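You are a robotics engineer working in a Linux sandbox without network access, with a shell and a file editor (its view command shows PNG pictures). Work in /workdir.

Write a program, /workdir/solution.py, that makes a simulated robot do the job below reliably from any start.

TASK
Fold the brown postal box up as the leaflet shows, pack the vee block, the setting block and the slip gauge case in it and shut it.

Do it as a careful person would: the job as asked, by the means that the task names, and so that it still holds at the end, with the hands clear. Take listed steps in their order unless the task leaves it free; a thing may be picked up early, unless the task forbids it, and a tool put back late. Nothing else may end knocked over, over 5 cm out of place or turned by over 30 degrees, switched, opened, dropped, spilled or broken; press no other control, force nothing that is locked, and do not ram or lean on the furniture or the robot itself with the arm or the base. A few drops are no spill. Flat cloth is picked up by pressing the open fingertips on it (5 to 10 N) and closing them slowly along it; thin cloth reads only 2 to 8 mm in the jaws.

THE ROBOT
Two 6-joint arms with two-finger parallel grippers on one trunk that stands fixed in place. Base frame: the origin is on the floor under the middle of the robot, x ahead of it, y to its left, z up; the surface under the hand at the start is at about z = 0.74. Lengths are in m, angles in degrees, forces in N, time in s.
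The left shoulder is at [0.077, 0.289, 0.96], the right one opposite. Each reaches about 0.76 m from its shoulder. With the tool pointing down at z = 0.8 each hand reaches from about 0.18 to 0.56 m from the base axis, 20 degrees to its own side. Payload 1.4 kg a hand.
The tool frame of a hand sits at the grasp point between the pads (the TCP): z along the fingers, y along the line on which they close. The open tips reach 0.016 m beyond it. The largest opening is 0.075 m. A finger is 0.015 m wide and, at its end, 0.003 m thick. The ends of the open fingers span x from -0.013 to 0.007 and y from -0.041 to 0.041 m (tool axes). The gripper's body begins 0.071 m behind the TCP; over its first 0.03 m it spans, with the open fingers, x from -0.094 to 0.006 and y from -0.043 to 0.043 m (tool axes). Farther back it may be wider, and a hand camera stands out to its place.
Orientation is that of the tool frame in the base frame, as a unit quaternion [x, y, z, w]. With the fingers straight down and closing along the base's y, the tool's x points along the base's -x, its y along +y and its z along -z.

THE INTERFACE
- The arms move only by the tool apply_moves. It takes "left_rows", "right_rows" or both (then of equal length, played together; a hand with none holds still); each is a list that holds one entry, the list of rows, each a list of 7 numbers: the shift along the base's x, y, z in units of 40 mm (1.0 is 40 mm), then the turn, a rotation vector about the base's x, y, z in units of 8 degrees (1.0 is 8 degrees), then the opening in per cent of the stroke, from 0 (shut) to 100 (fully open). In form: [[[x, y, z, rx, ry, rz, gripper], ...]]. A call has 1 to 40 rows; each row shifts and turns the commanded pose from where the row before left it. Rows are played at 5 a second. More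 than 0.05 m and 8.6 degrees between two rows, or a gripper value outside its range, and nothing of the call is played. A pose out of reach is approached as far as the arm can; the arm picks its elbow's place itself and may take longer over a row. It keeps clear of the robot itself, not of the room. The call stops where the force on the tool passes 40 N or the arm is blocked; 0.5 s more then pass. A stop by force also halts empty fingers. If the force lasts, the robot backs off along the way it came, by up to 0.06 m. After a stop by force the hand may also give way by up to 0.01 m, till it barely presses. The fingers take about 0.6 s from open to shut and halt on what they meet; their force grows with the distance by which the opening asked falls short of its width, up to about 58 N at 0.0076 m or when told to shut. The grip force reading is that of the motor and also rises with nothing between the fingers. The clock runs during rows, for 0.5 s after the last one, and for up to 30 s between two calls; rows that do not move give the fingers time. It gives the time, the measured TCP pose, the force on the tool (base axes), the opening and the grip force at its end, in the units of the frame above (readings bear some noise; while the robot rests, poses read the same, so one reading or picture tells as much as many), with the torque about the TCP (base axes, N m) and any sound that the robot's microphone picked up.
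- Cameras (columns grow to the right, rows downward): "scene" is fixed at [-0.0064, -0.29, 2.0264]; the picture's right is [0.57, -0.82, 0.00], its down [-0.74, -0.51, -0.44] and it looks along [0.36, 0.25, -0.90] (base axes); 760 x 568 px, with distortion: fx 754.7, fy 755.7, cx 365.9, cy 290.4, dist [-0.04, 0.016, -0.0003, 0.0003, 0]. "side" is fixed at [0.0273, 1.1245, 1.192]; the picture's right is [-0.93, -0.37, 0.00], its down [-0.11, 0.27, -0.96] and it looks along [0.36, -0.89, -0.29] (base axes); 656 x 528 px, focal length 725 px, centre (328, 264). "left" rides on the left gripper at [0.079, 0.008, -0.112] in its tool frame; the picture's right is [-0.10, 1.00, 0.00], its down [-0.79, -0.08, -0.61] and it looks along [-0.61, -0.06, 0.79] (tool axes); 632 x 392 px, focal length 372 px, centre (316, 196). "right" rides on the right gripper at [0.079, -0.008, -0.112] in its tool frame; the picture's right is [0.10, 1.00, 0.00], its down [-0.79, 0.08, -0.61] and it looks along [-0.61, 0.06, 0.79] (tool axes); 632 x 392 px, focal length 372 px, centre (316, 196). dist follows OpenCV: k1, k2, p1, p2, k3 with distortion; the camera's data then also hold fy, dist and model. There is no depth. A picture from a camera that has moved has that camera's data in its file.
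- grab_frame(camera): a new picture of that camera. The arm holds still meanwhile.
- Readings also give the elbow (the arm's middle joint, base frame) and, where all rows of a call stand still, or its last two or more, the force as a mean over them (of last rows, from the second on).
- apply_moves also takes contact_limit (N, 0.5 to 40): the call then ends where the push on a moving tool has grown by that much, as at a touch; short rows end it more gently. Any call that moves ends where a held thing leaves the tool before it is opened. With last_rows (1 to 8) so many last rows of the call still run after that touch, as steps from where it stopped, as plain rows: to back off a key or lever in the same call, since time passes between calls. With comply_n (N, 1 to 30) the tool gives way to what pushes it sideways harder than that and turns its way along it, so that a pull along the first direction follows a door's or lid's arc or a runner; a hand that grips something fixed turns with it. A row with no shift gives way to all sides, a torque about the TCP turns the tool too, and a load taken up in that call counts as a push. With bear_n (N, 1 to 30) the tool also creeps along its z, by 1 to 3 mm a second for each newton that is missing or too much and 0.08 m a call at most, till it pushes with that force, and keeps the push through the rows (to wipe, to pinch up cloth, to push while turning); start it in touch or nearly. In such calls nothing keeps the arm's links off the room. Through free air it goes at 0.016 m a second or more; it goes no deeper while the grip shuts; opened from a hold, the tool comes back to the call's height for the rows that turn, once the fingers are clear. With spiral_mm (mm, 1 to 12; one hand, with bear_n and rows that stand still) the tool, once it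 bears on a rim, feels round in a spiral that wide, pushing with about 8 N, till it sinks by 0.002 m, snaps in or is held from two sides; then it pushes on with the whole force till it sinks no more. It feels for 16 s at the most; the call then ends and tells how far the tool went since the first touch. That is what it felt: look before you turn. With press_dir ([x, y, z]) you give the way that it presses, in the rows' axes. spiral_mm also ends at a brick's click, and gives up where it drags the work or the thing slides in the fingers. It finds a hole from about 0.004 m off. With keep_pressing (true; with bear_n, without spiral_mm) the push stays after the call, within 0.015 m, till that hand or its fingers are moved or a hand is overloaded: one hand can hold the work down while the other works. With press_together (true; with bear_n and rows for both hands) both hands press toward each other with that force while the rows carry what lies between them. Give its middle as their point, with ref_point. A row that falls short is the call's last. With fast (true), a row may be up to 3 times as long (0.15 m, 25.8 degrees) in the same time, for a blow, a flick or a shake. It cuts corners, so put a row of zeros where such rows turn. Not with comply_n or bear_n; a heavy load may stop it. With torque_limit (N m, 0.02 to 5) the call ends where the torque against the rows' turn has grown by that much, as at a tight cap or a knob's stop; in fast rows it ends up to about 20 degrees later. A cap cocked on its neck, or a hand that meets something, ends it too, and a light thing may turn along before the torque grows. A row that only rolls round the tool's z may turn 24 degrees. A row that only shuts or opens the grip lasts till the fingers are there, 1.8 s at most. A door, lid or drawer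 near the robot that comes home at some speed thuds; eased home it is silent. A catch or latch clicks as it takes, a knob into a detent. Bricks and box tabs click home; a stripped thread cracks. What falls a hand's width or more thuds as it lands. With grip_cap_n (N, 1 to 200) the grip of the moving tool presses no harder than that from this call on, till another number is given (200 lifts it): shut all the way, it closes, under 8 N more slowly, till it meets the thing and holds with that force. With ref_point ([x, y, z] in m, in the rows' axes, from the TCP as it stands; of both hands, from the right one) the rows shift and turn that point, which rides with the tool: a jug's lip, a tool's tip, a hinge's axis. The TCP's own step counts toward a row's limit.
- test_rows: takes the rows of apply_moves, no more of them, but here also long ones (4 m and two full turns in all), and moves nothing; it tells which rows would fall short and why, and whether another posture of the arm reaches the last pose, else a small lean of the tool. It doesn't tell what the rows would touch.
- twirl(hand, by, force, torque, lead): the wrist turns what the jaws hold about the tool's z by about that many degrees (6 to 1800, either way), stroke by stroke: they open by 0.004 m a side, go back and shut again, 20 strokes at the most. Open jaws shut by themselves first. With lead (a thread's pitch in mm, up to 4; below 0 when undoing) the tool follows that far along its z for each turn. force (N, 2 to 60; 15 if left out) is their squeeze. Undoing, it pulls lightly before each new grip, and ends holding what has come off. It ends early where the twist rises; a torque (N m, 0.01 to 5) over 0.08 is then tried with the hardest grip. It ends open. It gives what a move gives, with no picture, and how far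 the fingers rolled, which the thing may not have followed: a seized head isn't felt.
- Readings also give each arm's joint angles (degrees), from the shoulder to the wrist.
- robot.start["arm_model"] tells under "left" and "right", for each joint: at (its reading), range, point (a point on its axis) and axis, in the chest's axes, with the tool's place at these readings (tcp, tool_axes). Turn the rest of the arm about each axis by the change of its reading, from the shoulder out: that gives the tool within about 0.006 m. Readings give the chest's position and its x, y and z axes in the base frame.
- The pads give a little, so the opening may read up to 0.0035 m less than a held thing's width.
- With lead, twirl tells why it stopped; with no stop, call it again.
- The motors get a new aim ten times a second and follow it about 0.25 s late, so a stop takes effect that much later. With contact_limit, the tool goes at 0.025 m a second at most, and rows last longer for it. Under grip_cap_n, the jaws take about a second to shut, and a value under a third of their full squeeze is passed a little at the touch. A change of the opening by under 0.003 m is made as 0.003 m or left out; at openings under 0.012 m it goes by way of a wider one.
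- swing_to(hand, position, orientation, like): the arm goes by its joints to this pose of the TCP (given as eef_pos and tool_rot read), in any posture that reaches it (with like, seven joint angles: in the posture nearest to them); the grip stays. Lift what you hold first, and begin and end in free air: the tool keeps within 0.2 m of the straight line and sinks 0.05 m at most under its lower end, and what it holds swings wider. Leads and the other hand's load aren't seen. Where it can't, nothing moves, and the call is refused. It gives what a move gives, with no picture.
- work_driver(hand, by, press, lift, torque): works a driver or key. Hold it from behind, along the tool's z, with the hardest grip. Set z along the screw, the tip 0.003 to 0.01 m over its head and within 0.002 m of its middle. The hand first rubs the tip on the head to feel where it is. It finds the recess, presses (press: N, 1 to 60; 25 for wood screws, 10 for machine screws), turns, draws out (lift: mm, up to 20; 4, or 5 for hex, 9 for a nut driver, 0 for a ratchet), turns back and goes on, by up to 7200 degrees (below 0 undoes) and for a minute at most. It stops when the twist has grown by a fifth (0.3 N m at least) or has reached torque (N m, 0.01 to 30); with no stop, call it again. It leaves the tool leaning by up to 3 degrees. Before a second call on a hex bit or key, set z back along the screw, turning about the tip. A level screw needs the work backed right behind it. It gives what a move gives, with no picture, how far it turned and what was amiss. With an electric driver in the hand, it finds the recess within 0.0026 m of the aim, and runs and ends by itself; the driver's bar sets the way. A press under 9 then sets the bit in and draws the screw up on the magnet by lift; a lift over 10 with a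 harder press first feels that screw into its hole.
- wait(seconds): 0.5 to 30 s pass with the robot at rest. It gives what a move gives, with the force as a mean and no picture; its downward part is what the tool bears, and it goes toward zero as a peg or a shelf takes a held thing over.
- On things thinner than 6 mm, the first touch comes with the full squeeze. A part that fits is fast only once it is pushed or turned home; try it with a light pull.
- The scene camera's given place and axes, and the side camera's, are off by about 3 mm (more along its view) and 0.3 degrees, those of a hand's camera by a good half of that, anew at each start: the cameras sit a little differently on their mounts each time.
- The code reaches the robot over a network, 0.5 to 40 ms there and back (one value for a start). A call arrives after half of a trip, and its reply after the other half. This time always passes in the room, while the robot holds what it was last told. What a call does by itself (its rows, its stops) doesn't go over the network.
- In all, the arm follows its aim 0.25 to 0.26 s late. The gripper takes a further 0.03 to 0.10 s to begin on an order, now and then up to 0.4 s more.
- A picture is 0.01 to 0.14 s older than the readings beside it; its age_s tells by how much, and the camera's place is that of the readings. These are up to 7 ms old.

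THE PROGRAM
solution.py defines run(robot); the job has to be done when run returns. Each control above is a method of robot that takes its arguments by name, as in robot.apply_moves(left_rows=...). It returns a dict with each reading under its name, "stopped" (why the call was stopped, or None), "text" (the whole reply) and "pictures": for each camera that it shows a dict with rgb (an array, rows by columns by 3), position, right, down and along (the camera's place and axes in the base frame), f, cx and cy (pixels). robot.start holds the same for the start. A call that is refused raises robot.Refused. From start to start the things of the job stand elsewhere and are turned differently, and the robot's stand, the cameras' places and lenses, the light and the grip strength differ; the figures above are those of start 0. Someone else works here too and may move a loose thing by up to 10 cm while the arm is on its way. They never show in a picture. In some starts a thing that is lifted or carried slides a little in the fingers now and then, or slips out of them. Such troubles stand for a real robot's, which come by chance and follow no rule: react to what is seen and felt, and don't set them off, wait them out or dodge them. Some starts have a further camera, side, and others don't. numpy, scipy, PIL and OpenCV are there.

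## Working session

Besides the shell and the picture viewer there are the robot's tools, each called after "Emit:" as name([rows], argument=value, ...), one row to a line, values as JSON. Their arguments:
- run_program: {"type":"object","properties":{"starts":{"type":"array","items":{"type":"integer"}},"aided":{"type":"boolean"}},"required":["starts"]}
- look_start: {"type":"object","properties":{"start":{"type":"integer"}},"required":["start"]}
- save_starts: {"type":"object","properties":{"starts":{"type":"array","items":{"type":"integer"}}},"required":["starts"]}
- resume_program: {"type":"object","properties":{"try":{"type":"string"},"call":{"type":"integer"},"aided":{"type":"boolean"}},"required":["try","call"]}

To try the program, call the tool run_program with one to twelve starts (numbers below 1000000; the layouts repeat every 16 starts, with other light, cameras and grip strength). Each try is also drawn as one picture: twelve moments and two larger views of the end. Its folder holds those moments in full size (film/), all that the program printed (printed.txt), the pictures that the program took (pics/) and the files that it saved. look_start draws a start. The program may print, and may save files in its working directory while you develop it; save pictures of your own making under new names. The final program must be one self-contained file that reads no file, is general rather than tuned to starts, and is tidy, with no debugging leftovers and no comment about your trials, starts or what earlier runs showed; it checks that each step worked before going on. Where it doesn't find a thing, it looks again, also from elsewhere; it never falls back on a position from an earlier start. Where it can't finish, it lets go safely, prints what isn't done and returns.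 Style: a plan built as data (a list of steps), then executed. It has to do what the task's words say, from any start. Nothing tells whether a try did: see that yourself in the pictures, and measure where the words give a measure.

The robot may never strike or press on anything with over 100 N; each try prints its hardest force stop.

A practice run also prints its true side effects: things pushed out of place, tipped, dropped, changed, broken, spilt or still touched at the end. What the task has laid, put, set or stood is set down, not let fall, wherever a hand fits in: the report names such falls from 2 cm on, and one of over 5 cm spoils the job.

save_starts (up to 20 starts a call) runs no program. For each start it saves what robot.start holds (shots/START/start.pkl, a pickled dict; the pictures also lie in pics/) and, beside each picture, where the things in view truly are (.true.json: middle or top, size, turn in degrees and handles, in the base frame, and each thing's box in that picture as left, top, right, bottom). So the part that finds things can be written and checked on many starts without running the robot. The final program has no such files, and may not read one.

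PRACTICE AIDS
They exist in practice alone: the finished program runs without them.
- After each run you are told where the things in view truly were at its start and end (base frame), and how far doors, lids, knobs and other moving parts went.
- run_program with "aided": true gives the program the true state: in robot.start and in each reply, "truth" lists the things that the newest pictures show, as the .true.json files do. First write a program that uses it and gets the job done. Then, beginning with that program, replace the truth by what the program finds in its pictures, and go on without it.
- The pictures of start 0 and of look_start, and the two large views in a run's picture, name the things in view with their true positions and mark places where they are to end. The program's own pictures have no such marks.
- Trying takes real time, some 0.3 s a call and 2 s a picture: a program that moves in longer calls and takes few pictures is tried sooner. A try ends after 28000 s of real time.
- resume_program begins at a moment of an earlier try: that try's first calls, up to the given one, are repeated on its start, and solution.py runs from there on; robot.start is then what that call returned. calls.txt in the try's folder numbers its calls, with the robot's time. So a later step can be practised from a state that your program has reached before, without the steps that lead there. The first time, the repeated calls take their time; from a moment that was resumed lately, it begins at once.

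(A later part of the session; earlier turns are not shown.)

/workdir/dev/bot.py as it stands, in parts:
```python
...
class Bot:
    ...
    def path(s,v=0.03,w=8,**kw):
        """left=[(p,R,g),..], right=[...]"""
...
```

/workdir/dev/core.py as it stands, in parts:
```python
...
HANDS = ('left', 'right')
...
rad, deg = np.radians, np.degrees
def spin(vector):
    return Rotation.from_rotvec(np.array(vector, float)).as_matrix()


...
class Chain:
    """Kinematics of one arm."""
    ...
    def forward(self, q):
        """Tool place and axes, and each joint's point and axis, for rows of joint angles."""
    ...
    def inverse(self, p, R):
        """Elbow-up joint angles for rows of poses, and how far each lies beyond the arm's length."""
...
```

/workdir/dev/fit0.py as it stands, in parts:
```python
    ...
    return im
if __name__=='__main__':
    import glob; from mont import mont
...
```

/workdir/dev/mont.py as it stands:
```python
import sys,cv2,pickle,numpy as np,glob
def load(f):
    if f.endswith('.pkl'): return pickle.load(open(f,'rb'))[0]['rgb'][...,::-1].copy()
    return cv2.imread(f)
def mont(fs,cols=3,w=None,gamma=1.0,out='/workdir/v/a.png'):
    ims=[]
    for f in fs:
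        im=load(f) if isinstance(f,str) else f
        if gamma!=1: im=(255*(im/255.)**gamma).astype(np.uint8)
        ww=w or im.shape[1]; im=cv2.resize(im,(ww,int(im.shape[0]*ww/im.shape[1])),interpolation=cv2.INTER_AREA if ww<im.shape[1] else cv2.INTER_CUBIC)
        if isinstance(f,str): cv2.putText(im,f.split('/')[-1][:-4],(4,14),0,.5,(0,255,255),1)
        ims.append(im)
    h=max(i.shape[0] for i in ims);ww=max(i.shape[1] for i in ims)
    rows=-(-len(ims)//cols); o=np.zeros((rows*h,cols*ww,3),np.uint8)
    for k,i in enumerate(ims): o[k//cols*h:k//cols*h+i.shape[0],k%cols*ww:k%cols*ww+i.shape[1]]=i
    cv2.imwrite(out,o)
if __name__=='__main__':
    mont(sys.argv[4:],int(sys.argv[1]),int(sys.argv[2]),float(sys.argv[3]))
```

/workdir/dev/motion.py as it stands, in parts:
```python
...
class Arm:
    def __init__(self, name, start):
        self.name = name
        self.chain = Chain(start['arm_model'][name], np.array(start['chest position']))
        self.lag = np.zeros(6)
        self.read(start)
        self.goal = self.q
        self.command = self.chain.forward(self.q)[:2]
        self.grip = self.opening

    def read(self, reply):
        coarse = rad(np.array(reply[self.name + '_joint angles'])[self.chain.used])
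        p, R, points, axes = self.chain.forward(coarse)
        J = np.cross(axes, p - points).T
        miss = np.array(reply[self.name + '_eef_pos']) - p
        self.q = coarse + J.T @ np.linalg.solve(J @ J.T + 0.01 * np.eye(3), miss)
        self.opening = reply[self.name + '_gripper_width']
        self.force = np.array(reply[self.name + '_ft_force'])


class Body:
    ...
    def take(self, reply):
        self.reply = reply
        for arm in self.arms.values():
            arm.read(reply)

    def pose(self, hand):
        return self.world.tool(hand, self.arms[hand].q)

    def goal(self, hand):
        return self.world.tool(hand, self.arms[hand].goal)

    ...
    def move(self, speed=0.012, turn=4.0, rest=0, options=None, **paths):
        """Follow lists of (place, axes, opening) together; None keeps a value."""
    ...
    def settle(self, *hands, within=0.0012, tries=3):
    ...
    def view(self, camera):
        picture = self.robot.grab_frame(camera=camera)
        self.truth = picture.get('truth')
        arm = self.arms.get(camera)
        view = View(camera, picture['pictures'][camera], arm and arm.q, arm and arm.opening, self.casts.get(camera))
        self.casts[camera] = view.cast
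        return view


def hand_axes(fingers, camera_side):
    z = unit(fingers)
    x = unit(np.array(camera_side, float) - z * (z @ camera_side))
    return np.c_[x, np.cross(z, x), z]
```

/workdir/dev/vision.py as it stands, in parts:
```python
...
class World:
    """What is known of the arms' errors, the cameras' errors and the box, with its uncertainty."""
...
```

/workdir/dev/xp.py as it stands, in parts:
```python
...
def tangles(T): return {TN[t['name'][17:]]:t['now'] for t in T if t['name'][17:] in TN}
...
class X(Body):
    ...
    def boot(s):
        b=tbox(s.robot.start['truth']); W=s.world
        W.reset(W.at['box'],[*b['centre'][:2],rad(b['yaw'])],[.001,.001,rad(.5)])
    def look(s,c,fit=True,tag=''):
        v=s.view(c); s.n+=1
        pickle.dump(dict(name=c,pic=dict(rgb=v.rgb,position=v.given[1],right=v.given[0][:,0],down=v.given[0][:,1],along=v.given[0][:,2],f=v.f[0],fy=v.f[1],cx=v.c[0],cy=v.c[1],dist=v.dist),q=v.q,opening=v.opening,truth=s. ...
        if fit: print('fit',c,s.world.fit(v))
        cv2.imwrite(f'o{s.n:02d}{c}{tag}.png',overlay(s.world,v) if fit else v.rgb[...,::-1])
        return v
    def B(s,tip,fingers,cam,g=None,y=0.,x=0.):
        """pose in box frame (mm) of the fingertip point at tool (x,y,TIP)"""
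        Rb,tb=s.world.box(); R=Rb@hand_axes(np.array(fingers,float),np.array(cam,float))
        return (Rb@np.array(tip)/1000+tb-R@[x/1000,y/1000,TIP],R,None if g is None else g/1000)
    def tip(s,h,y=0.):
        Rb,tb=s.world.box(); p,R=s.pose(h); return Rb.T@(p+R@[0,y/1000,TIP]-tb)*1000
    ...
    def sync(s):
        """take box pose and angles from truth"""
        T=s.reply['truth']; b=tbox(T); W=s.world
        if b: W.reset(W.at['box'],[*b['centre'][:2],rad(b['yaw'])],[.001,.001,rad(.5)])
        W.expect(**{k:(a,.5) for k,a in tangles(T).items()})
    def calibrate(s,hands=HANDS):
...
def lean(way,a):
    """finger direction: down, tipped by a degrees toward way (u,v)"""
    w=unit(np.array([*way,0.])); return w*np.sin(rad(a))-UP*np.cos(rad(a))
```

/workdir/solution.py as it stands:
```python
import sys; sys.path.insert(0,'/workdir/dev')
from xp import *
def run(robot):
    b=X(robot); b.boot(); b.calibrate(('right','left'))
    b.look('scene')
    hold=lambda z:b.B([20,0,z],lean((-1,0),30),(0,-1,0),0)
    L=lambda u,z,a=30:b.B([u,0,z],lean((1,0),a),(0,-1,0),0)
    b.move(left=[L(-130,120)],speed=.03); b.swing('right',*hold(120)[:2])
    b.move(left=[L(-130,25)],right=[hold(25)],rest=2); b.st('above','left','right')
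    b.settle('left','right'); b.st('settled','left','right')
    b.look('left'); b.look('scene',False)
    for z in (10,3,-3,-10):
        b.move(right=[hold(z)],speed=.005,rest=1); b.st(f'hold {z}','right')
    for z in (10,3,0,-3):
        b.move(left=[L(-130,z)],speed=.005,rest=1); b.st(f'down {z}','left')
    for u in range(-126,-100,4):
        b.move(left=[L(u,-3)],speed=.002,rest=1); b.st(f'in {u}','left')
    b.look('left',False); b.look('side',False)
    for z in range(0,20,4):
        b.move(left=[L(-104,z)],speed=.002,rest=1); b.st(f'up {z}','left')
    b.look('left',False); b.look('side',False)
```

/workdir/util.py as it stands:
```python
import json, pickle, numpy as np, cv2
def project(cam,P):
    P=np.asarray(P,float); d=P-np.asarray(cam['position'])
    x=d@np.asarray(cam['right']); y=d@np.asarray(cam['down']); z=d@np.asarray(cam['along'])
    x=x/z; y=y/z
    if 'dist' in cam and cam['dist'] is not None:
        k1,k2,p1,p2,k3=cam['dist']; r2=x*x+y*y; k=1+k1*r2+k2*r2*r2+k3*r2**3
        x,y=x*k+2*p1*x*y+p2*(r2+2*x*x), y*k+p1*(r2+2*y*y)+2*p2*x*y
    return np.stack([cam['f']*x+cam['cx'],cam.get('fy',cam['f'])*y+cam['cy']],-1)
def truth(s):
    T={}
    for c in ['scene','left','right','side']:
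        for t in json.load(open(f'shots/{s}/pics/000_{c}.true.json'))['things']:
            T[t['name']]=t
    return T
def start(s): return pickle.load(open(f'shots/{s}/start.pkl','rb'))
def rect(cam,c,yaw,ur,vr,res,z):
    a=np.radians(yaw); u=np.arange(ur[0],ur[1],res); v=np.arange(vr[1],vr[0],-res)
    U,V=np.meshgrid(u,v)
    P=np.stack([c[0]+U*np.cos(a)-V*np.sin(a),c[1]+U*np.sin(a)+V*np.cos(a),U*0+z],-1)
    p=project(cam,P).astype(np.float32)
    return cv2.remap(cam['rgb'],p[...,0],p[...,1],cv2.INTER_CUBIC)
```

Emit:
run_program(starts=[7], aided=true)

```text
start 7: the program crashed; ended at 30 s after 17 calls; force stops 0; side effects: none; picture: runs/006_start7/film.png
truly, at the start (base frame, m): brown postal box middle [0.376, 0.185, 0.741], turned -56.0 degrees; vee block middle [0.565, -0.147, 0.752], turned -65.0 degrees; brown postal box inside top [0.377, 0.186, 0.743], turned -56.0 degrees; setting block middle [0.505, -0.09, 0.75], turned 25.0 degrees; slip gauge case middle [0.554, 0.016, 0.751], turned 26.0 degrees; brown postal box left side middle [0.319, 0.268, 0.741], turned to 0.0 degrees (shut 90.0, open 0.0); brown postal box left back ear middle [0.394, 0.318, 0.741], turned to 0.0 degrees (shut 90.0, open 0.0); brown postal box back wall middle [0.451, 0.236, 0.741], turned to -0.0 degrees (shut 90.0, open 0.0); brown postal box left front ear middle [0.244, 0.216, 0.741], turned to 0.0 degrees (shut 90.0, open 0.0); brown postal box front wall middle [0.301, 0.134, 0.741], turned to -0.0 degrees (shut 90.0, open 0.0); brown postal box wall top middle [0.282, 0.121, 0.741], turned to 0.0 degrees (shut 90.0, open 0.0); brown postal box left lid wing middle [0.472, 0.361, 0.741], turned to 0.0 degrees (shut 90.0, open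 0.0); brown postal box lid middle [0.522, 0.284, 0.741], turned to 0.0 degrees (shut 90.0, open 0.0); brown postal box right side middle [0.432, 0.102, 0.741], turned to 0.0 degrees (shut 90.0, open 0.0); brown postal box inner wall middle [0.264, 0.109, 0.741], turned to 0.0 degrees (shut 90.0, open 0.0); brown postal box right back ear middle [0.507, 0.152, 0.741], turned to 0.0 degrees (shut 90.0, open 0.0)
truly, at the end (base frame, m): brown postal box middle [0.376, 0.185, 0.741], turned -56.0 degrees; vee block middle [0.565, -0.147, 0.752], turned -65.0 degrees; brown postal box inside top [0.377, 0.186, 0.743], turned -56.0 degrees; setting block middle [0.505, -0.09, 0.75], turned 25.0 degrees; slip gauge case middle [0.554, 0.016, 0.751], turned 26.0 degrees; brown postal box left side middle [0.319, 0.268, 0.741], turned to 0.0 degrees (shut 90.0, open 0.0); brown postal box front wall middle [0.301, 0.134, 0.741], turned to -0.0 degrees (shut 90.0, open 0.0); brown postal box wall top middle [0.282, 0.121, 0.741], turned to 0.0 degrees (shut 90.0, open 0.0); brown postal box right front ear middle [0.356, 0.05, 0.741], turned to 0.0 degrees (shut 90.0, open 0.0); brown postal box right side middle [0.432, 0.102, 0.741], turned to 0.0 degrees (shut 90.0, open 0.0); brown postal box inner wall middle [0.264, 0.109, 0.741], turned to 0.0 degrees (shut 90.0, open 0.0); brown postal box left back ear middle [0.394, 0.318, 0.741], turned to 0.0 degrees (shut 90.0, open 0.0); brown postal box left front ear middle [0.244, 0.216, 0.741], turned to 0.0 degrees (shut 90.0, open 0.0); brown postal box back wall middle [0.451, 0.236, 0.741], turned to -0.0 degrees (shut 90.0, open 0.0); brown postal box right back ear middle [0.507, 0.152, 0.741], turned to 0.0 degrees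 (shut 90.0, open 0.0); brown postal box left lid wing middle [0.472, 0.361, 0.741], turned to 0.0 degrees (shut 90.0, open 0.0)
truly, parts that move: brown postal box left side turns from 90 (shut) to 0 (open) degrees: 0 at the start, 0 to 0 on the way, 0 at the end; brown postal box left back ear turns from 90 (shut) to 0 (open) degrees: 0 at the start, 0 to 0 on the way, 0 at the end; brown postal box back wall turns from 90 (shut) to 0 (open) degrees: -0 at the start, -0 to -0 on the way, -0 at the end; brown postal box left front ear turns from 90 (shut) to 0 (open) degrees: 0 at the start, 0 to 0 on the way, 0 at the end; brown postal box front wall turns from 90 (shut) to 0 (open) degrees: -0 at the start, -0 to -0 on the way, -0 at the end; brown postal box wall top turns from 90 (shut) to 0 (open) degrees: 0 at the start, 0 to 0 on the way, 0 at the end; brown postal box left lid wing turns from 90 (shut) to 0 (open) degrees: 0 at the start, 0 to 0 on the way, 0 at the end; brown postal box lid turns from 90 (shut) to 0 (open) degrees: 0 at the start, 0 to 0 on the way, 0 at the end
fit right (np.int64(183), np.int64(253))
fit right (np.int64(129), np.int64(174))
fit right (np.int64(174), np.int64(251))
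right offsets [ 1.3  0.2  0.9 -2.1  2.7  3.6  0.   0.   0.  -0.   0.   0. ]
fit left (np.int64(194), np.int64(257))
fit left (np.int64(167), np.int64(240))
fit left (np.int64(152), np.int64(204))
left offsets [-1.5  0.3 -0.7  1.5 -0.3  4.8  0.   0.  -0.  -0.1 -0.   0. ]
fit scene (np.int64(274), np.int64(327))
Traceback (most recent call last):
  File "solution.py", line 9, in run
    b.move(left=[L(-130,25)],right=[hold(25)],rest=2); b.st('above','left','right')
    ~~~~~~^^^^^^^^^^^^^^^^^^^^^^^^^^^^^^^^^^^^^^^^^^^
  File "/workdir/dev/motion.py", line 120, in move
    raise RuntimeError(f'{hand} hand out of reach {margin.round(1)} {deg(q[margin.argmin()])}')
RuntimeError: right hand out of reach [-1. -1. -1. -1. -1. -1. -1. -1. -1.] [43.8 86.1 12.7 75.8 57.8  9. ]
```

```bash
cd /workdir; cat > dev/mock.py <<'E'
"""kinematic dry run: python3 dev/mock.py START"""
import sys,os; sys.path[:0]=['/workdir','/workdir/dev']
from util import start,truth
from core import *
import vision,motion,runpy
motion.LAG=motion.LAG*1e-3
vision.World.fit=lambda s,v,*a,**k:(200,200)
class Mock:
    class Refused(Exception): pass
    def __init__(s,n):
        s.start=start(n); s.T=list(truth(n).values()); s.start['truth']=s.T; s.state=dict(s.start); s.t=0;s.calls=0
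        s.ch={h:Chain(s.start['arm_model'][h],np.array([0,0,.96])) for h in HANDS}
        s.pose={h:s.ch[h].forward(s.ch[h].q0)[:2] for h in HANDS}
    def rep(s):
        s.calls+=1
        for h in HANDS:
            q,_=s.ch[h].inverse(*s.pose[h]); j=np.zeros(7); j[s.ch[h].used]=deg(q)
            s.state[h+'_joint angles']=list(j); s.state[h+'_eef_pos']=list(s.pose[h][0])
        s.state['t']=s.t
        return dict(s.state)
    def apply_moves(s,left_rows=None,right_rows=None,**k):
        for h,rows in (('left',left_rows),('right',right_rows)):
            for r in (rows[0] if rows else []):
                p,R=s.pose[h]; s.pose[h]=(p+np.array(r[:3])*.04,spin(rad(np.array(r[3:6])*8))@R); s.state[h+'_gripper_width']=r[6]*.00075
        s.t+=.5+.2*len((left_rows or right_rows)[0])
        return s.rep()
    def swing_to(s,hand,position,orientation,like=None):
        s.pose[hand]=(np.array(position),Rotation.from_quat(orientation).as_matrix()); s.t+=3; return s.rep()
    def wait(s,seconds): s.t+=seconds; return s.rep()
    def grab_frame(s,camera): return dict(pictures=s.start['pictures'],truth=s.T)
if __name__=='__main__':
    os.makedirs('/tmp/mock',exist_ok=True); os.chdir('/tmp/mock'); m=Mock(int(sys.argv[1]))
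    import io,contextlib
    buf=io.StringIO()
    try:
        with contextlib.redirect_stdout(buf): runpy.run_path('/workdir/solution.py')['run'](m)
        print('mock ok',m.t,m.calls)
    except Exception:
        import traceback; print('\n'.join(buf.getvalue().split('\n')[-3:])); print(traceback.format_exc()[-900:])
E
sed -i "s/print('fit',c,s.world.fit(v))/print('fit',c,*map(int,s.world.fit(v)))/" dev/xp.py; python3 dev/mock.py 12
```

```text
Traceback (most recent call last):
  File "/workdir/dev/mock.py", line 32, in <module>
    os.makedirs('/tmp/mock',exist_ok=True); os.chdir('/tmp/mock'); m=Mock(int(sys.argv[1]))
                                                                     ~~~~^^^^^^^^^^^^^^^^^^
  File "/workdir/dev/mock.py", line 11, in __init__
    s.start=start(n); s.T=list(truth(n).values()); s.start['truth']=s.T; s.state=dict(s.start); s.t=0;s.calls=0
            ~~~~~^^^
  File "/workdir/util.py", line 16, in start
    def start(s): return pickle.load(open(f'shots/{s}/start.pkl','rb'))
                                     ~~~~^^^^^^^^^^^^^^^^^^^^^^^^^^^^^
FileNotFoundError: [Errno 2] No such file or directory: 'shots/12/start.pkl'
```

Emit:
run_program(starts=[12], aided=true)

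```text
start 12: the program ran to its end; ended at 60 s after 47 calls; force stops 0; side effects: post box is still touched; picture: runs/007_start12/film.png
truly, at the start (base frame, m): brown postal box middle [0.358, 0.067, 0.741], turned -76.0 degrees; vee block middle [0.475, -0.219, 0.752], turned 118.0 degrees; brown postal box inside top [0.36, 0.067, 0.743], turned -76.0 degrees; setting block middle [0.633, -0.103, 0.75], turned 36.0 degrees; slip gauge case middle [0.507, -0.126, 0.751], turned 161.0 degrees; brown postal box left front ear middle [0.245, 0.141, 0.741], turned to 0.0 degrees (shut 90.0, open 0.0); brown postal box right front ear middle [0.295, -0.053, 0.741], turned to 0.0 degrees (shut 90.0, open 0.0); brown postal box front wall middle [0.27, 0.044, 0.741], turned to -0.0 degrees (shut 90.0, open 0.0); brown postal box wall top middle [0.249, 0.039, 0.741], turned to -0.0 degrees (shut 90.0, open 0.0); brown postal box inner wall middle [0.227, 0.033, 0.741], turned to 0.0 degrees (shut 90.0, open 0.0); brown postal box left side middle [0.333, 0.164, 0.741], turned to 0.0 degrees (shut 90.0, open 0.0); brown postal box right side middle [0.383, -0.031, 0.741], turned to 0.0 degrees (shut 90.0, open 0.0); brown postal box left back ear middle [0.421, 0.186, 0.741], turned to 0.0 degrees (shut 90.0, open 0.0); brown postal box back wall middle [0.446, 0.089, 0.741], turned to -0.0 degrees (shut 90.0, open 0.0); brown postal box right back ear middle [0.471, -0.008, 0.741], turned to 0.0 degrees (shut 90.0, open 0.0); brown postal box left lid wing middle [0.509, 0.2, 0.741], turned to 0.0 degrees (shut 90.0, open 0.0)
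truly, at the end (base frame, m): brown postal box middle [0.359, 0.065, 0.741], turned -75.0 degrees; vee block middle [0.475, -0.219, 0.752], turned 118.0 degrees; brown postal box inside top [0.361, 0.066, 0.743], turned -75.0 degrees; setting block middle [0.633, -0.103, 0.75], turned 36.0 degrees; slip gauge case middle [0.507, -0.126, 0.751], turned 161.0 degrees; brown postal box left side middle [0.334, 0.163, 0.742], turned to 0.0 degrees (shut 90.0, open 0.0); brown postal box right side middle [0.385, -0.032, 0.742], turned to 0.0 degrees (shut 90.0, open 0.0); brown postal box left back ear middle [0.421, 0.185, 0.742], turned to 0.0 degrees (shut 90.0, open 0.0); brown postal box front wall middle [0.271, 0.042, 0.742], turned to 0.0 degrees (shut 90.0, open 0.0); brown postal box back wall middle [0.447, 0.088, 0.741], turned to -0.0 degrees (shut 90.0, open 0.0); brown postal box left front ear middle [0.245, 0.139, 0.742], turned to 0.0 degrees (shut 90.0, open 0.0); brown postal box right back ear middle [0.472, -0.009, 0.742], turned to 0.0 degrees (shut 90.0, open 0.0); brown postal box wall top middle [0.25, 0.037, 0.742], turned to -0.0 degrees (shut 90.0, open 0.0); brown postal box right front ear middle [0.296, -0.055, 0.742], turned to 0.0 degrees (shut 90.0, open 0.0); brown postal box inner wall middle [0.228, 0.031, 0.742], turned to -0.0 degrees (shut 90.0, open 0.0); brown postal box left lid wing middle [0.509, 0.199, 0.742], turned to 0.0 degrees (shut 90.0, open 0.0)
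truly, parts that move: brown postal box left front ear turns from 90 (shut) to 0 (open) degrees: 0 at the start, 0 to 0 on the way, 0 at the end; brown postal box right front ear turns from 90 (shut) to 0 (open) degrees: 0 at the start, 0 to 0 on the way, 0 at the end; brown postal box front wall turns from 90 (shut) to 0 (open) degrees: -0 at the start, -0 to -0 on the way, 0 at the end; brown postal box wall top turns from 90 (shut) to 0 (open) degrees: -0 at the start, -0 to -0 on the way, -0 at the end; brown postal box inner wall turns from 90 (shut) to 0 (open) degrees: 0 at the start, 0 to 0 on the way, -0 at the end; brown postal box left side turns from 90 (shut) to 0 (open) degrees: 0 at the start, 0 to 0 on the way, 0 at the end; brown postal box right side turns from 90 (shut) to 0 (open) degrees: 0 at the start, 0 to 0 on the way, 0 at the end; brown postal box left back ear turns from 90 (shut) to 0 (open) degrees: 0 at the start, 0 to 0 on the way, 0 at the end
fit right 179 276
fit right 134 187
fit right 167 241
right offsets [-0.5  0.7 -0.3  0.9 -1.  -1.3  0.   0.  -0.  -0.1 -0.   0. ]
fit left 185 245
fit left 171 241
fit left 142 204
left offsets [ 0.8 -0.8  0.6 -1.   1.3  0.3  0.  -0.   0.  -0.1  0.   0. ]
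fit scene 239 333
above l [-131.    -2.9   23.3] F[1. 0. 3.] g0 r [21.8 -0.2 21.4] F[-0. -0.  3.] g0 box [-0.  0.  1.] 0 t0 
settled l [-130.7   -0.1   24.1] F[ 0. -0. -0.] g0 r [20.  -1.2 25.3] F[-2.  4.  0.] g0 box [-0.  0.  1.] 0 t0 
fit left 103 225
hold 10 r [20.1 -1.7  9.2] F[ 0. -0.  3.] g0 box [-1. -1.  1.] 0 t0 
hold 3 r [20.1 -1.4  2.5] F[-0. -1.  3.] g0 box [-1. -1.  1.] 0 t0 
hold -3 r [19.8 -1.3 -0.1] F[ 0. -1.  4.] g0 box [-1. -1.  1.] 0 t0 
hold -10 r [18.8 -2.  -0.7] F[ 2. -2.  6.] g0 box [-1. -1.  1.] 0 t0 
down 10 l [-131.3   -1.8    9. ] F[-0. -5.  3.] g0 box [-1. -1.  1.] 0 t0 
down 3 l [-130.4   -0.4    1.6] F[-2. -2.  3.] g0 box [-1. -1.  1.] 0 t0 
down 0 l [-130.8   -0.6   -1. ] F[-2. -2.  4.] g0 box [-1. -1.  1.] 0 t0 
down -3 l [-130.7   -0.7   -1.1] F[-4. -3.  7.] g0 box [-1. -1.  1.] 0 t0 
in -126 l [-130.3   -0.6   -1.1] F[-6. -4.  8.] g0 box [-1. -1.  1.] 0 t0 
in -122 l [-129.8   -0.6   -0.9] F[-7. -2.  9.] g0 box [-1. -1.  1.] 0 t0 
in -118 l [-129.4   -0.7   -0.9] F[-10.  -3.  13.] g0 box [-1. -1.  1.] 0 t0 
in -114 l [-129.1   -0.8   -0.9] F[-13.  -2.  14.] g0 box [-1. -1.  1.] 0 t0 
in -110 l [-128.9   -0.8   -0.9] F[-14.  -2.  16.] g0 box [-1. -1.  1.] 0 t0 
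in -106 l [-128.3   -0.6   -0.8] F[-16.  -1.  17.] g0 box [-1. -1.  1.] 0 t0 
in -102 l [-128.1   -1.    -0.6] F[-17.  -1.  18.] g0 box [-1. -1.  1.] 0 t0 
up 0 l [-117.6    1.8   -0.4] F[-3.  2.  1.] g0 box [ 1. -0.  1.] 1 t0 
up 4 l [-117.6    1.8   -0.3] F[-2.  1. -2.] g0 box [ 1. -0.  1.] 1 t0 
up 8 l [-111.8    2.1    6.7] F[-0.  1. -4.] g0 box [ 1. -0.  1.] 1 t0 
up 12 l [-109.8    6.9   11.8] F[-1.  2. -3.] g0 box [ 1. -0.  1.] 1 t0 
up 16 l [-109.     8.1   15.4] F[-0.  2. -4.] g0 box [ 1. -0.  1.] 1 t0
```

```bash
cd /workdir; sed -i "s#f'shots/#f'/workdir/shots/#g" util.py; ls runs/007_start12/*.png; python3 dev/mont.py 2 760 1 runs/007_start12/o08*.png runs/007_start12/o09*.png runs/007_start12/o10*.png runs/007_start12/o11*.png
```

```text
runs/007_start12/film.png
runs/007_start12/o01right.png
runs/007_start12/o02right.png
runs/007_start12/o03right.png
runs/007_start12/o04left.png
runs/007_start12/o05left.png
runs/007_start12/o06left.png
runs/007_start12/o07scene.png
runs/007_start12/o08left.png
runs/007_start12/o09scene.png
runs/007_start12/o10left.png
runs/007_start12/o11side.png
runs/007_start12/o12left.png
runs/007_start12/o13side.png
```

View /workdir/v/a.png

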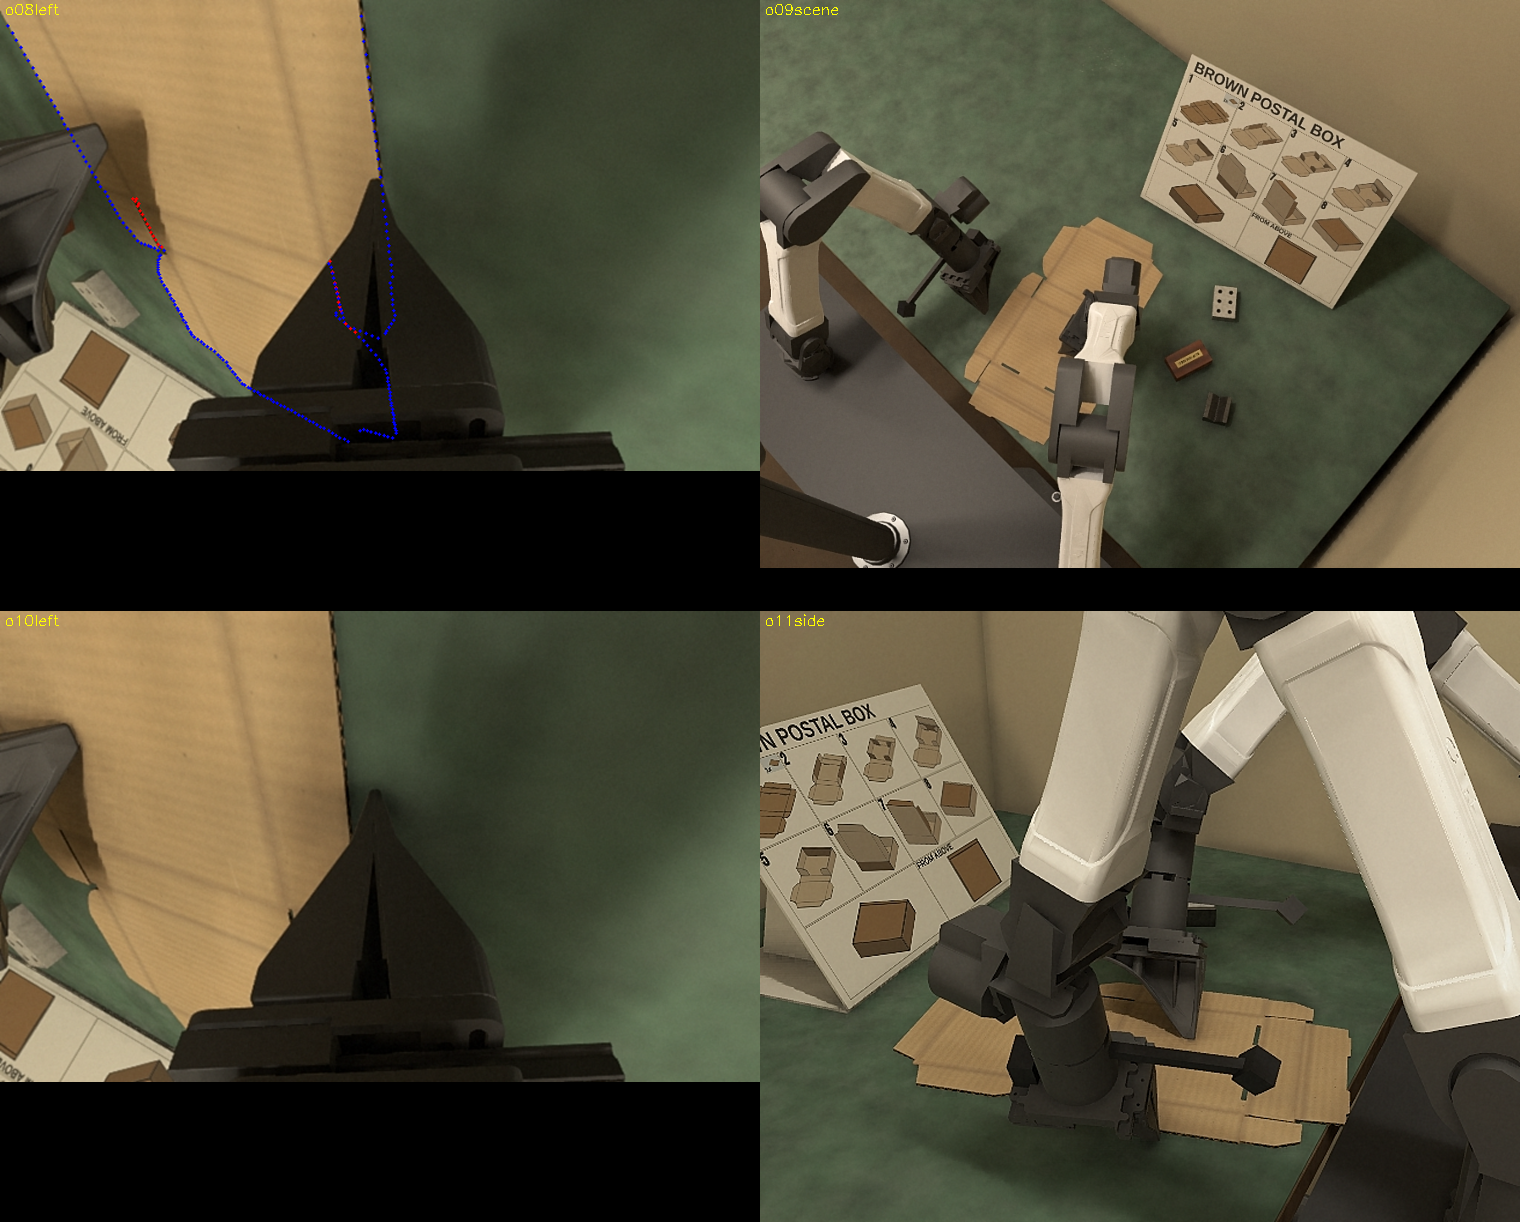

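```bash
cd /workdir; cat > solution.py <<'E'
import sys; sys.path.insert(0,'/workdir/dev')
from xp import *
def run(robot):
    b=X(robot); b.boot(); b.calibrate(('left',))
    # A = inner finger tip; tool y sign
    def L(uA,z,roll,g,gc=None):
        R=hand_axes(lean((-1,0),roll),np.array([0,-1.,0])); sy=np.sign(R[0,1])
        return b.B([uA,0,z],lean((-1,0),roll),(0,-1,0),g if gc is None else gc,y=sy*g/2)
    def st(t):
        g=b.arms['left'].opening*500
        print(t,'A/B',b.tip('left',g),b.tip('left',-g),b.reply['left_finger_force'],end=' '); b.st('','left')
    b.move(left=[L(-50,100,-3,75)],speed=.03)
    b.move(left=[L(-50,25,-3,75)],rest=2); b.settle('left'); b.look('left'); b.move(left=[L(-50,15,-3,75)],rest=1); b.settle('left'); st('above')
    for z in (6,0,-6,-12):
        b.move(left=[L(-50,z,-3,75)],speed=.004,rest=1); st(f'down {z}')
    b.look('left',False)
    for g in (71,67,63):
        b.move(left=[L(-50,-12,-3,75,g)],rest=2,options=dict(grip_cap_n=5)); st(f'close {g}')
    b.look('left',False)
    d=28
    for th in (5,10,20,30,45,60):
        e=np.array([d+38*np.cos(rad(th)),38*np.sin(rad(th))-1.5]); roll=deg(np.arctan2(e[1],e[0])); g=np.linalg.norm(e)
        b.move(left=[L(-81.5+d,-12,roll,g,g-8)],turn=2,rest=1); st(f'th {th} roll {roll:.0f} g {g:.0f}')
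    b.look('left',False); b.look('side',False)
    b.move(left=[(None,None,STROKE)],rest=4); st('open')
    b.move(left=[L(-60,60,0,75)]); st('up'); b.take(robot.wait(seconds=5)); st('5s')
    b.look('left',False)
E
python3 dev/mock.py 12
```

```text
mock ok 46.800000000000004 23
```

Emit:
run_program(starts=[12], aided=true)

```text
start 12: the program ran to its end; ended at 54 s after 38 calls; force stops 0; side effects: none; picture: runs/008_start12/film.png
truly, at the start (base frame, m): brown postal box middle [0.358, 0.067, 0.741], turned -76.0 degrees; vee block middle [0.475, -0.219, 0.752], turned 118.0 degrees; brown postal box inside top [0.36, 0.067, 0.743], turned -76.0 degrees; setting block middle [0.633, -0.103, 0.75], turned 36.0 degrees; slip gauge case middle [0.507, -0.126, 0.751], turned 161.0 degrees; brown postal box left front ear middle [0.245, 0.141, 0.741], turned to 0.0 degrees (shut 90.0, open 0.0); brown postal box right front ear middle [0.295, -0.053, 0.741], turned to 0.0 degrees (shut 90.0, open 0.0); brown postal box front wall middle [0.27, 0.044, 0.741], turned to -0.0 degrees (shut 90.0, open 0.0); brown postal box wall top middle [0.249, 0.039, 0.741], turned to -0.0 degrees (shut 90.0, open 0.0); brown postal box inner wall middle [0.227, 0.033, 0.741], turned to 0.0 degrees (shut 90.0, open 0.0); brown postal box left side middle [0.333, 0.164, 0.741], turned to 0.0 degrees (shut 90.0, open 0.0); brown postal box right side middle [0.383, -0.031, 0.741], turned to 0.0 degrees (shut 90.0, open 0.0); brown postal box left back ear middle [0.421, 0.186, 0.741], turned to 0.0 degrees (shut 90.0, open 0.0); brown postal box back wall middle [0.446, 0.089, 0.741], turned to -0.0 degrees (shut 90.0, open 0.0); brown postal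 box right back ear middle [0.471, -0.008, 0.741], turned to 0.0 degrees (shut 90.0, open 0.0); brown postal box left lid wing middle [0.509, 0.2, 0.741], turned to 0.0 degrees (shut 90.0, open 0.0)
truly, at the end (base frame, m): brown postal box middle [0.357, 0.071, 0.742], turned -76.0 degrees; vee block middle [0.475, -0.219, 0.752], turned 118.0 degrees; brown postal box inside top [0.358, 0.071, 0.743], turned -76.0 degrees; setting block middle [0.633, -0.103, 0.75], turned 36.0 degrees; slip gauge case middle [0.507, -0.126, 0.751], turned 161.0 degrees; brown postal box left side middle [0.332, 0.168, 0.742], turned to 0.0 degrees (shut 90.0, open 0.0); brown postal box left front ear middle [0.243, 0.146, 0.742], turned to 0.0 degrees (shut 90.0, open 0.0); brown postal box left back ear middle [0.419, 0.19, 0.742], turned to 0.0 degrees (shut 90.0, open 0.0); brown postal box front wall middle [0.269, 0.049, 0.742], turned to 0.0 degrees (shut 90.0, open 0.0); brown postal box back wall middle [0.445, 0.093, 0.742], turned to -0.0 degrees (shut 90.0, open 0.0); brown postal box wall top middle [0.247, 0.043, 0.742], turned to -0.0 degrees (shut 90.0, open 0.0); brown postal box inner wall middle [0.226, 0.038, 0.742], turned to -0.0 degrees (shut 90.0, open 0.0); brown postal box left lid wing middle [0.508, 0.203, 0.742], turned to 0.0 degrees (shut 90.0, open 0.0); brown postal box right side middle [0.382, -0.027, 0.742], turned to 0.0 degrees (shut 90.0, open 0.0); brown postal box lid middle [0.528, 0.114, 0.741], turned to 0.0 degrees (shut 90.0, open 0.0); brown postal box right front ear middle [0.293, -0.049, 0.742], turned to 0.0 degrees (shut 90.0, open 0.0)
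truly, parts that move: brown postal box left front ear turns from 90 (shut) to 0 (open) degrees: 0 at the start, 0 to 0 on the way, 0 at the end; brown postal box right front ear turns from 90 (shut) to 0 (open) degrees: 0 at the start, 0 to 0 on the way, 0 at the end; brown postal box front wall turns from 90 (shut) to 0 (open) degrees: -0 at the start, -0 to -0 on the way, 0 at the end; brown postal box wall top turns from 90 (shut) to 0 (open) degrees: -0 at the start, -0 to -0 on the way, -0 at the end; brown postal box inner wall turns from 90 (shut) to 0 (open) degrees: 0 at the start, 0 to 0 on the way, -0 at the end; brown postal box left side turns from 90 (shut) to 0 (open) degrees: 0 at the start, 0 to 6.5 on the way, 0 at the end; brown postal box right side turns from 90 (shut) to 0 (open) degrees: 0 at the start, 0 to 0 on the way, 0 at the end; brown postal box left back ear turns from 90 (shut) to 0 (open) degrees: 0 at the start, 0 to 0 on the way, 0 at the end
fit left 189 257
fit left 173 241
fit left 140 203
left offsets [ 0.7 -0.7  0.6 -0.8  1.3  0.7  0.  -0.   0.  -0.3  0.   0. ]
fit left 61 160
above A/B [-126.1   -1.1    9.9] [-51.2  -1.1  13.4] 0.1  l [-88.7  -1.1  11.7] F[ 1.  0. -3.] g75 box [-0. -0.  1.] 0 t0 
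down 6 A/B [-127.3   -2.6    1.7] [-52.4  -2.5   4.9] 0.1  l [-89.8  -2.6   3.3] F[-1. -1.  4.] g75 box [-0. -0.  1.] 0 t0 
down 0 A/B [-127.2   -2.9    1.5] [-52.2  -2.9   4.7] 0.1  l [-89.7  -2.9   3.1] F[0. 0. 7.] g75 box [-0. -0.  1.] 0 t0 
down -6 A/B [-127.4   -2.7    1.3] [-52.5  -2.7   4.4] 0.1  l [-89.9  -2.7   2.8] F[-0. -0. 12.] g75 box [-0. -0.  1.] 0 t0 
down -12 A/B [-127.4   -2.9    0.8] [-52.5  -2.8   3.9] 0.1  l [-89.9  -2.9   2.4] F[-2. -3. 17.] g75 box [-0. -0.  1.] 0 t0 
close 71 A/B [-126.2   -3.1    0.9] [-56.6  -2.9   3.5] 1.8  l [-91.4  -3.    2.2] F[-2. -2. 17.] g70 box [-1. -0.  1.] 0 t0 
close 67 A/B [-124.6   -3.2    1. ] [-58.6  -3.    3.6] 2.0  l [-91.6  -3.1   2.3] F[-2. -1. 16.] g66 box [-3.  0.  1.] 0 t0 
close 63 A/B [-122.6   -3.3    1. ] [-59.8  -3.3   3.5] 4.8  l [-91.2  -3.3   2.3] F[-2. -1. 16.] g63 box [-3.  0.  1.] 0 t0 
th 5 roll 2 g 66 A/B [-122.2   -3.4    5.9] [-59.6  -3.5   3.9] 3.7  l [-90.9  -3.4   4.9] F[-7. -2. 13.] g63 box [-3.  0.  1.] 0 t0 s-=6
th 10 roll 4 g 66 A/B [-118.6   -2.8    9.3] [-60.3  -3.1   4.5] 0.1  l [-89.4  -2.9   6.9] F[-5. -3. 13.] g58 box [-4. -0.  1.] 0 t0 
th 20 roll 10 g 65 A/B [-115.    -2.2   15.2] [-60.7  -2.9   5.1] 0.0  l [-87.8  -2.5  10.2] F[-4. -3. 12.] g55 box [-4. -0.  1.] 0 t0 
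th 30 roll 16 g 63 A/B [-113.5   -1.9   21.9] [-60.7  -2.8   5.9] 0.0  l [-87.1  -2.4  13.9] F[-5. -3. 12.] g55 box [-4. -0.  1.] 0 t0 
th 45 roll 25 g 60 A/B [-107.4   -1.7   30.1] [-61.8  -2.9   7.7] 0.2  l [-84.6  -2.3  18.9] F[-4. -3. 10.] g51 box [-5. -0.  1.] 0 t0 
th 60 roll 34 g 57 A/B [-101.7   -1.6   37.1] [-63.   -2.9   9.7] 0.1  l [-82.4  -2.2  23.4] F[-4. -3.  9.] g48 box [-5. -0.  1.] 0 t0 
open A/B [-120.1   -0.4   54.1] [-61.3  -3.4   8.9] 0.1  l [-90.7  -1.9  31.5] F[-4. -1. 10.] g74 box [-5. -0.  1.] 0 t0 
up A/B [-136.    -1.5   60.8] [-61.2  -1.5  60. ] 0.0  l [-98.6  -1.5  60.4] F[4. 4. 0.] g75 box [-4. -0.  2.] 0 t0 
5s A/B [-133.5   -0.7   60.3] [-58.7  -1.1  60.4] 0.0  l [-96.1  -0.9  60.3] F[ 3.  5. -2.] g75 box [-4. -0.  2.] 0 t0
```

```bash
cd /workdir; cat > solution.py <<'E'
import sys; sys.path.insert(0,'/workdir/dev')
from xp import *
def run(robot):
    b=X(robot); b.boot(); b.calibrate(('left',))
    def L(uA,z,roll,g,gc=None):
        R=hand_axes(lean((-1,0),roll),np.array([0,-1.,0])); sy=np.sign(R[0,1])
        return b.B([uA,0,z],lean((-1,0),roll),(0,-1,0),g if gc is None else gc,y=sy*g/2)
    def st(t):
        g=b.arms['left'].opening*500
        print(t,'B',b.tip('left',g)[::2],'A',b.tip('left',-g)[::2],b.reply['left_finger_force'],end=' '); b.st('')
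    for cap in (8,12,18):
        b.move(left=[L(-50,40,-3,75)],speed=.02); b.sync()
        b.move(left=[L(-50,15,-3,75)],rest=1); b.settle('left')
        b.move(left=[L(-50,-12,-3,75)],speed=.004,rest=1); st(f'down cap {cap}')
        b.move(left=[L(-50,-12,-3,75,0)],rest=4,options=dict(grip_cap_n=cap)); st('close')
        uA=b.tip('left',-b.arms['left'].opening*500)[0]; d=b.arms['left'].opening*1000-37.5
        ok=True
        for th in (4,8,12,20,30,45,60):
            e=np.array([d+38*np.cos(rad(th)),38*np.sin(rad(th))-3]); roll=deg(np.arctan2(e[1],e[0])); g=np.linalg.norm(e)
            b.move(left=[L(uA,-12,roll,g,0)],turn=2); st(f'th {th} roll {roll:.0f} g {g:.0f}/{b.arms["left"].opening*1000:.0f}')
            if tangles(b.reply['truth'])['side-']<1 and th>5: ok=False; break
        if ok: break
        b.move(left=[(b.goal('left')[0]+[0,0,.04],None,None),(None,None,STROKE)],rest=2)
    b.look('left',False); b.look('side',False)
    b.move(left=[(None,None,STROKE)],rest=4); st('open')
    b.move(left=[(b.goal('left')[0]+[0,0,.08],None,None)]); st('up'); b.take(robot.wait(seconds=5)); st('5s')
    b.look('left',False)
E
python3 dev/mock.py 12
```

```text
close B [-87.5 -14. ] A [-87.5 -14. ] 0.0  box [0. 0. 1.] 0 t0 
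th 4 roll -41 g 1/0 B [-87.7 -12.2] A [-87.7 -12.2] 0.0  box [0. 0. 1.] 0 t0 

                             ~~~~~~~~~~~~~~~~~~~~~~~~~~~~~~~~~~~~~~~~~~~~~^^^
  File "/workdir/solution.py", line 20, in run
    b.move(left=[L(uA,-12,roll,g,0)],turn=2); st(f'th {th} roll {roll:.0f} g {g:.0f}/{b.arms["left"].opening*1000:.0f}')
    ~~~~~~^^^^^^^^^^^^^^^^^^^^^^^^^^^^^^^^^^
  File "/workdir/dev/motion.py", line 120, in move
    raise RuntimeError(f'{hand} hand out of reach {margin.round(1)} {deg(q[margin.argmin()])}')
RuntimeError: left hand out of reach [ 40.4  40.9  41.4  42.   42.7  43.4  44.2  45.   45.9  46.9  47.9  48.9  50.   51.2  52.4  53.6  55.   56.3  57.7  59.2  59.9  58.   56.   54.   51.9  49.8  47.7  45.5  43.3  41.1  38.8  36.5  34.1
  31.7  29.2  26.7  24.1  21.5  18.8  16.1  13.2  10.3   7.4   4.3   1.1  -2.2  -5.7  -9.4 -13.3 -17.7 -23.   -1.   -1.   -1.   -1.   -1.   -1.   -1.   -1.   -1.   -1.   -1.1  -1.1  -1.1] [ 39.   93.7  30.3 111.  121.8  69.8]
```

Emit:
run_program(starts=[12], aided=true)

```text
start 12: the program ran to its end; ended at 86 s after 46 calls; force stops 0; side effects: none; picture: runs/009_start12/film.png
truly, at the start (base frame, m): brown postal box middle [0.358, 0.067, 0.741], turned -76.0 degrees; vee block middle [0.475, -0.219, 0.752], turned 118.0 degrees; brown postal box inside top [0.36, 0.067, 0.743], turned -76.0 degrees; setting block middle [0.633, -0.103, 0.75], turned 36.0 degrees; slip gauge case middle [0.507, -0.126, 0.751], turned 161.0 degrees; brown postal box left front ear middle [0.245, 0.141, 0.741], turned to 0.0 degrees (shut 90.0, open 0.0); brown postal box right front ear middle [0.295, -0.053, 0.741], turned to 0.0 degrees (shut 90.0, open 0.0); brown postal box front wall middle [0.27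, 0.044, 0.741], turned to -0.0 degrees (shut 90.0, open 0.0); brown postal box wall top middle [0.249, 0.039, 0.741], turned to -0.0 degrees (shut 90.0, open 0.0); brown postal box inner wall middle [0.227, 0.033, 0.741], turned to 0.0 degrees (shut 90.0, open 0.0); brown postal box left side middle [0.333, 0.164, 0.741], turned to 0.0 degrees (shut 90.0, open 0.0); brown postal box right side middle [0.383, -0.031, 0.741], turned to 0.0 degrees (shut 90.0, open 0.0); brown postal box left back ear middle [0.421, 0.186, 0.741], turned to 0.0 degrees (shut 90.0, open 0.0); brown postal box back wall middle [0.446, 0.089, 0.741], turned to -0.0 degrees (shut 90.0, open 0.0); brown postal box right back ear middle [0.471, -0.008, 0.741], turned to 0.0 degrees (shut 90.0, open 0.0); brown postal box left lid wing middle [0.509, 0.2, 0.741], turned to 0.0 degrees (shut 90.0, open 0.0)
truly, at the end (base frame, m): brown postal box middle [0.357, 0.081, 0.742], turned -77.0 degrees; vee block middle [0.475, -0.219, 0.752], turned 118.0 degrees; brown postal box inside top [0.358, 0.081, 0.743], turned -77.0 degrees; setting block middle [0.633, -0.103, 0.75], turned 36.0 degrees; slip gauge case middle [0.507, -0.126, 0.751], turned 161.0 degrees; brown postal box left side middle [0.333, 0.179, 0.742], turned to 0.0 degrees (shut 90.0, open 0.0); brown postal box left back ear middle [0.421, 0.199, 0.742], turned to 0.0 degrees (shut 90.0, open 0.0); brown postal box left front ear middle [0.244, 0.157, 0.742], turned to 0.0 degrees (shut 90.0, open 0.0); brown postal box front wall middle [0.268, 0.06, 0.742], turned to 0.1 degrees (shut 90.0, open 0.0); brown postal box back wall middle [0.445, 0.102, 0.742], turned to -0.0 degrees (shut 90.0, open 0.0); brown postal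 box wall top middle [0.246, 0.055, 0.742], turned to -0.0 degrees (shut 90.0, open 0.0); brown postal box inner wall middle [0.225, 0.05, 0.742], turned to -0.0 degrees (shut 90.0, open 0.0); brown postal box left lid wing middle [0.509, 0.211, 0.742], turned to 0.0 degrees (shut 90.0, open 0.0); brown postal box right side middle [0.38, -0.017, 0.742], turned to 0.0 degrees (shut 90.0, open 0.0); brown postal box lid middle [0.528, 0.122, 0.741], turned to -0.0 degrees (shut 90.0, open 0.0); brown postal box right back ear middle [0.467, 0.004, 0.742], turned to 0.1 degrees (shut 90.0, open 0.0)
truly, parts that move: brown postal box left front ear turns from 90 (shut) to 0 (open) degrees: 0 at the start, 0 to 0 on the way, 0 at the end; brown postal box right front ear turns from 90 (shut) to 0 (open) degrees: 0 at the start, 0 to 0.1 on the way, 0.1 at the end; brown postal box front wall turns from 90 (shut) to 0 (open) degrees: -0 at the start, -0 to 0.1 on the way, 0.1 at the end; brown postal box wall top turns from 90 (shut) to 0 (open) degrees: -0 at the start, -0 to -0 on the way, -0 at the end; brown postal box inner wall turns from 90 (shut) to 0 (open) degrees: 0 at the start, 0 to 0 on the way, -0 at the end; brown postal box left side turns from 90 (shut) to 0 (open) degrees: 0 at the start, 0 to 12.1 on the way, 0 at the end; brown postal box right side turns from 90 (shut) to 0 (open) degrees: 0 at the start, 0 to 0 on the way, 0 at the end; brown postal box left back ear turns from 90 (shut) to 0 (open) degrees: 0 at the start, 0 to 0 on the way, 0 at the end
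fit left 189 257
fit left 173 241
fit left 141 204
left offsets [ 0.7 -0.8  0.6 -0.9  1.3  0.7  0.  -0.   0.  -0.3  0.   0. ]
down cap 8 B [-123.5    0.6] A [-48.7   4.3] 0.1  box [0. 0. 1.] 0 t0 
close B [-120.4    0.7] A [-57.9   3.1] 6.0  box [-2. -0.  1.] 0 t0 
th 4 roll -0 g 63/62 B [-120.6    2. ] A [-58.2   3.1] 5.7  box [-2. -0.  1.] 0 t0 s-=2
th 8 roll 2 g 63/62 B [-120.6    4.7] A [-58.2   3.3] 4.6  box [-2. -0.  1.] 0 t0 s-=5
th 12 roll 4 g 62/59 B [-119.4    8.3] A [-60.2   3.9] 6.3  box [-1.  0.  1.] 0 t0 s-=9
th 20 roll 9 g 62/33 B [-98.    9.4] A [-65.6   4.5] 0.1  box [-5.  0.  1.] 0 t0 
down cap 12 B [-124.9    0.8] A [-50.4   4.6] 0.1  box [0. 0. 2.] 0 t0 
close B [-120.9    0.7] A [-63.3   3.1] 7.4  box [-3. -0.  1.] 0 t0 
th 4 roll -0 g 58/55 B [-120.5    2.7] A [-65.5   3.2] 8.1  box [-2.  0.  1.] 0 t0 s-=2
th 8 roll 2 g 58/55 B [-120.2    5. ] A [-65.3   3.4] 7.5  box [-2.  0.  1.] 0 t0 s-=6
th 12 roll 5 g 58/41 B [-110.2    7.1] A [-69.6   3.8] 0.1  box [-2.  0.  1.] 0 t0 
down cap 18 B [-125.8    0.7] A [-50.9   3.8] 0.1  box [0. 0. 2.] 0 t0 
close B [-121.5    0.8] A [-65.2   3. ] 14.9  box [-3. -0.  1.] 0 t0 s-=1
th 4 roll -0 g 57/56 B [-121.6    2.2] A [-65.3   3.3] 15.5  box [-3. -0.  1.] 0 t0 s-=2
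th 8 roll 2 g 57/56 B [-121.8    5.1] A [-65.7   3.5] 14.0  box [-3. -0.  1.] 0 t0 s-=6
th 12 roll 5 g 56/47 B [-121.1    8.9] A [-74.5   3.9] 8.9  box [-3. -0.  1.] 0 t0 s-=12
th 20 roll 10 g 56/30 B [-110.8   10.5] A [-80.9   4.7] 0.0  box [-3.  1.  1.] 0 t0 
open B [-128.8   40.6] A [-55.   26.9] 0.0  box [-5.  1.  2.] -1 t0 
up B [-128.9  120.3] A [-55.1 106.9] 0.1  box [-5.  1.  2.] -1 t0 
5s B [-130.   121.2] A [-56.2 107.4] 0.1  box [-5.  1.  2.] -1 t0
```

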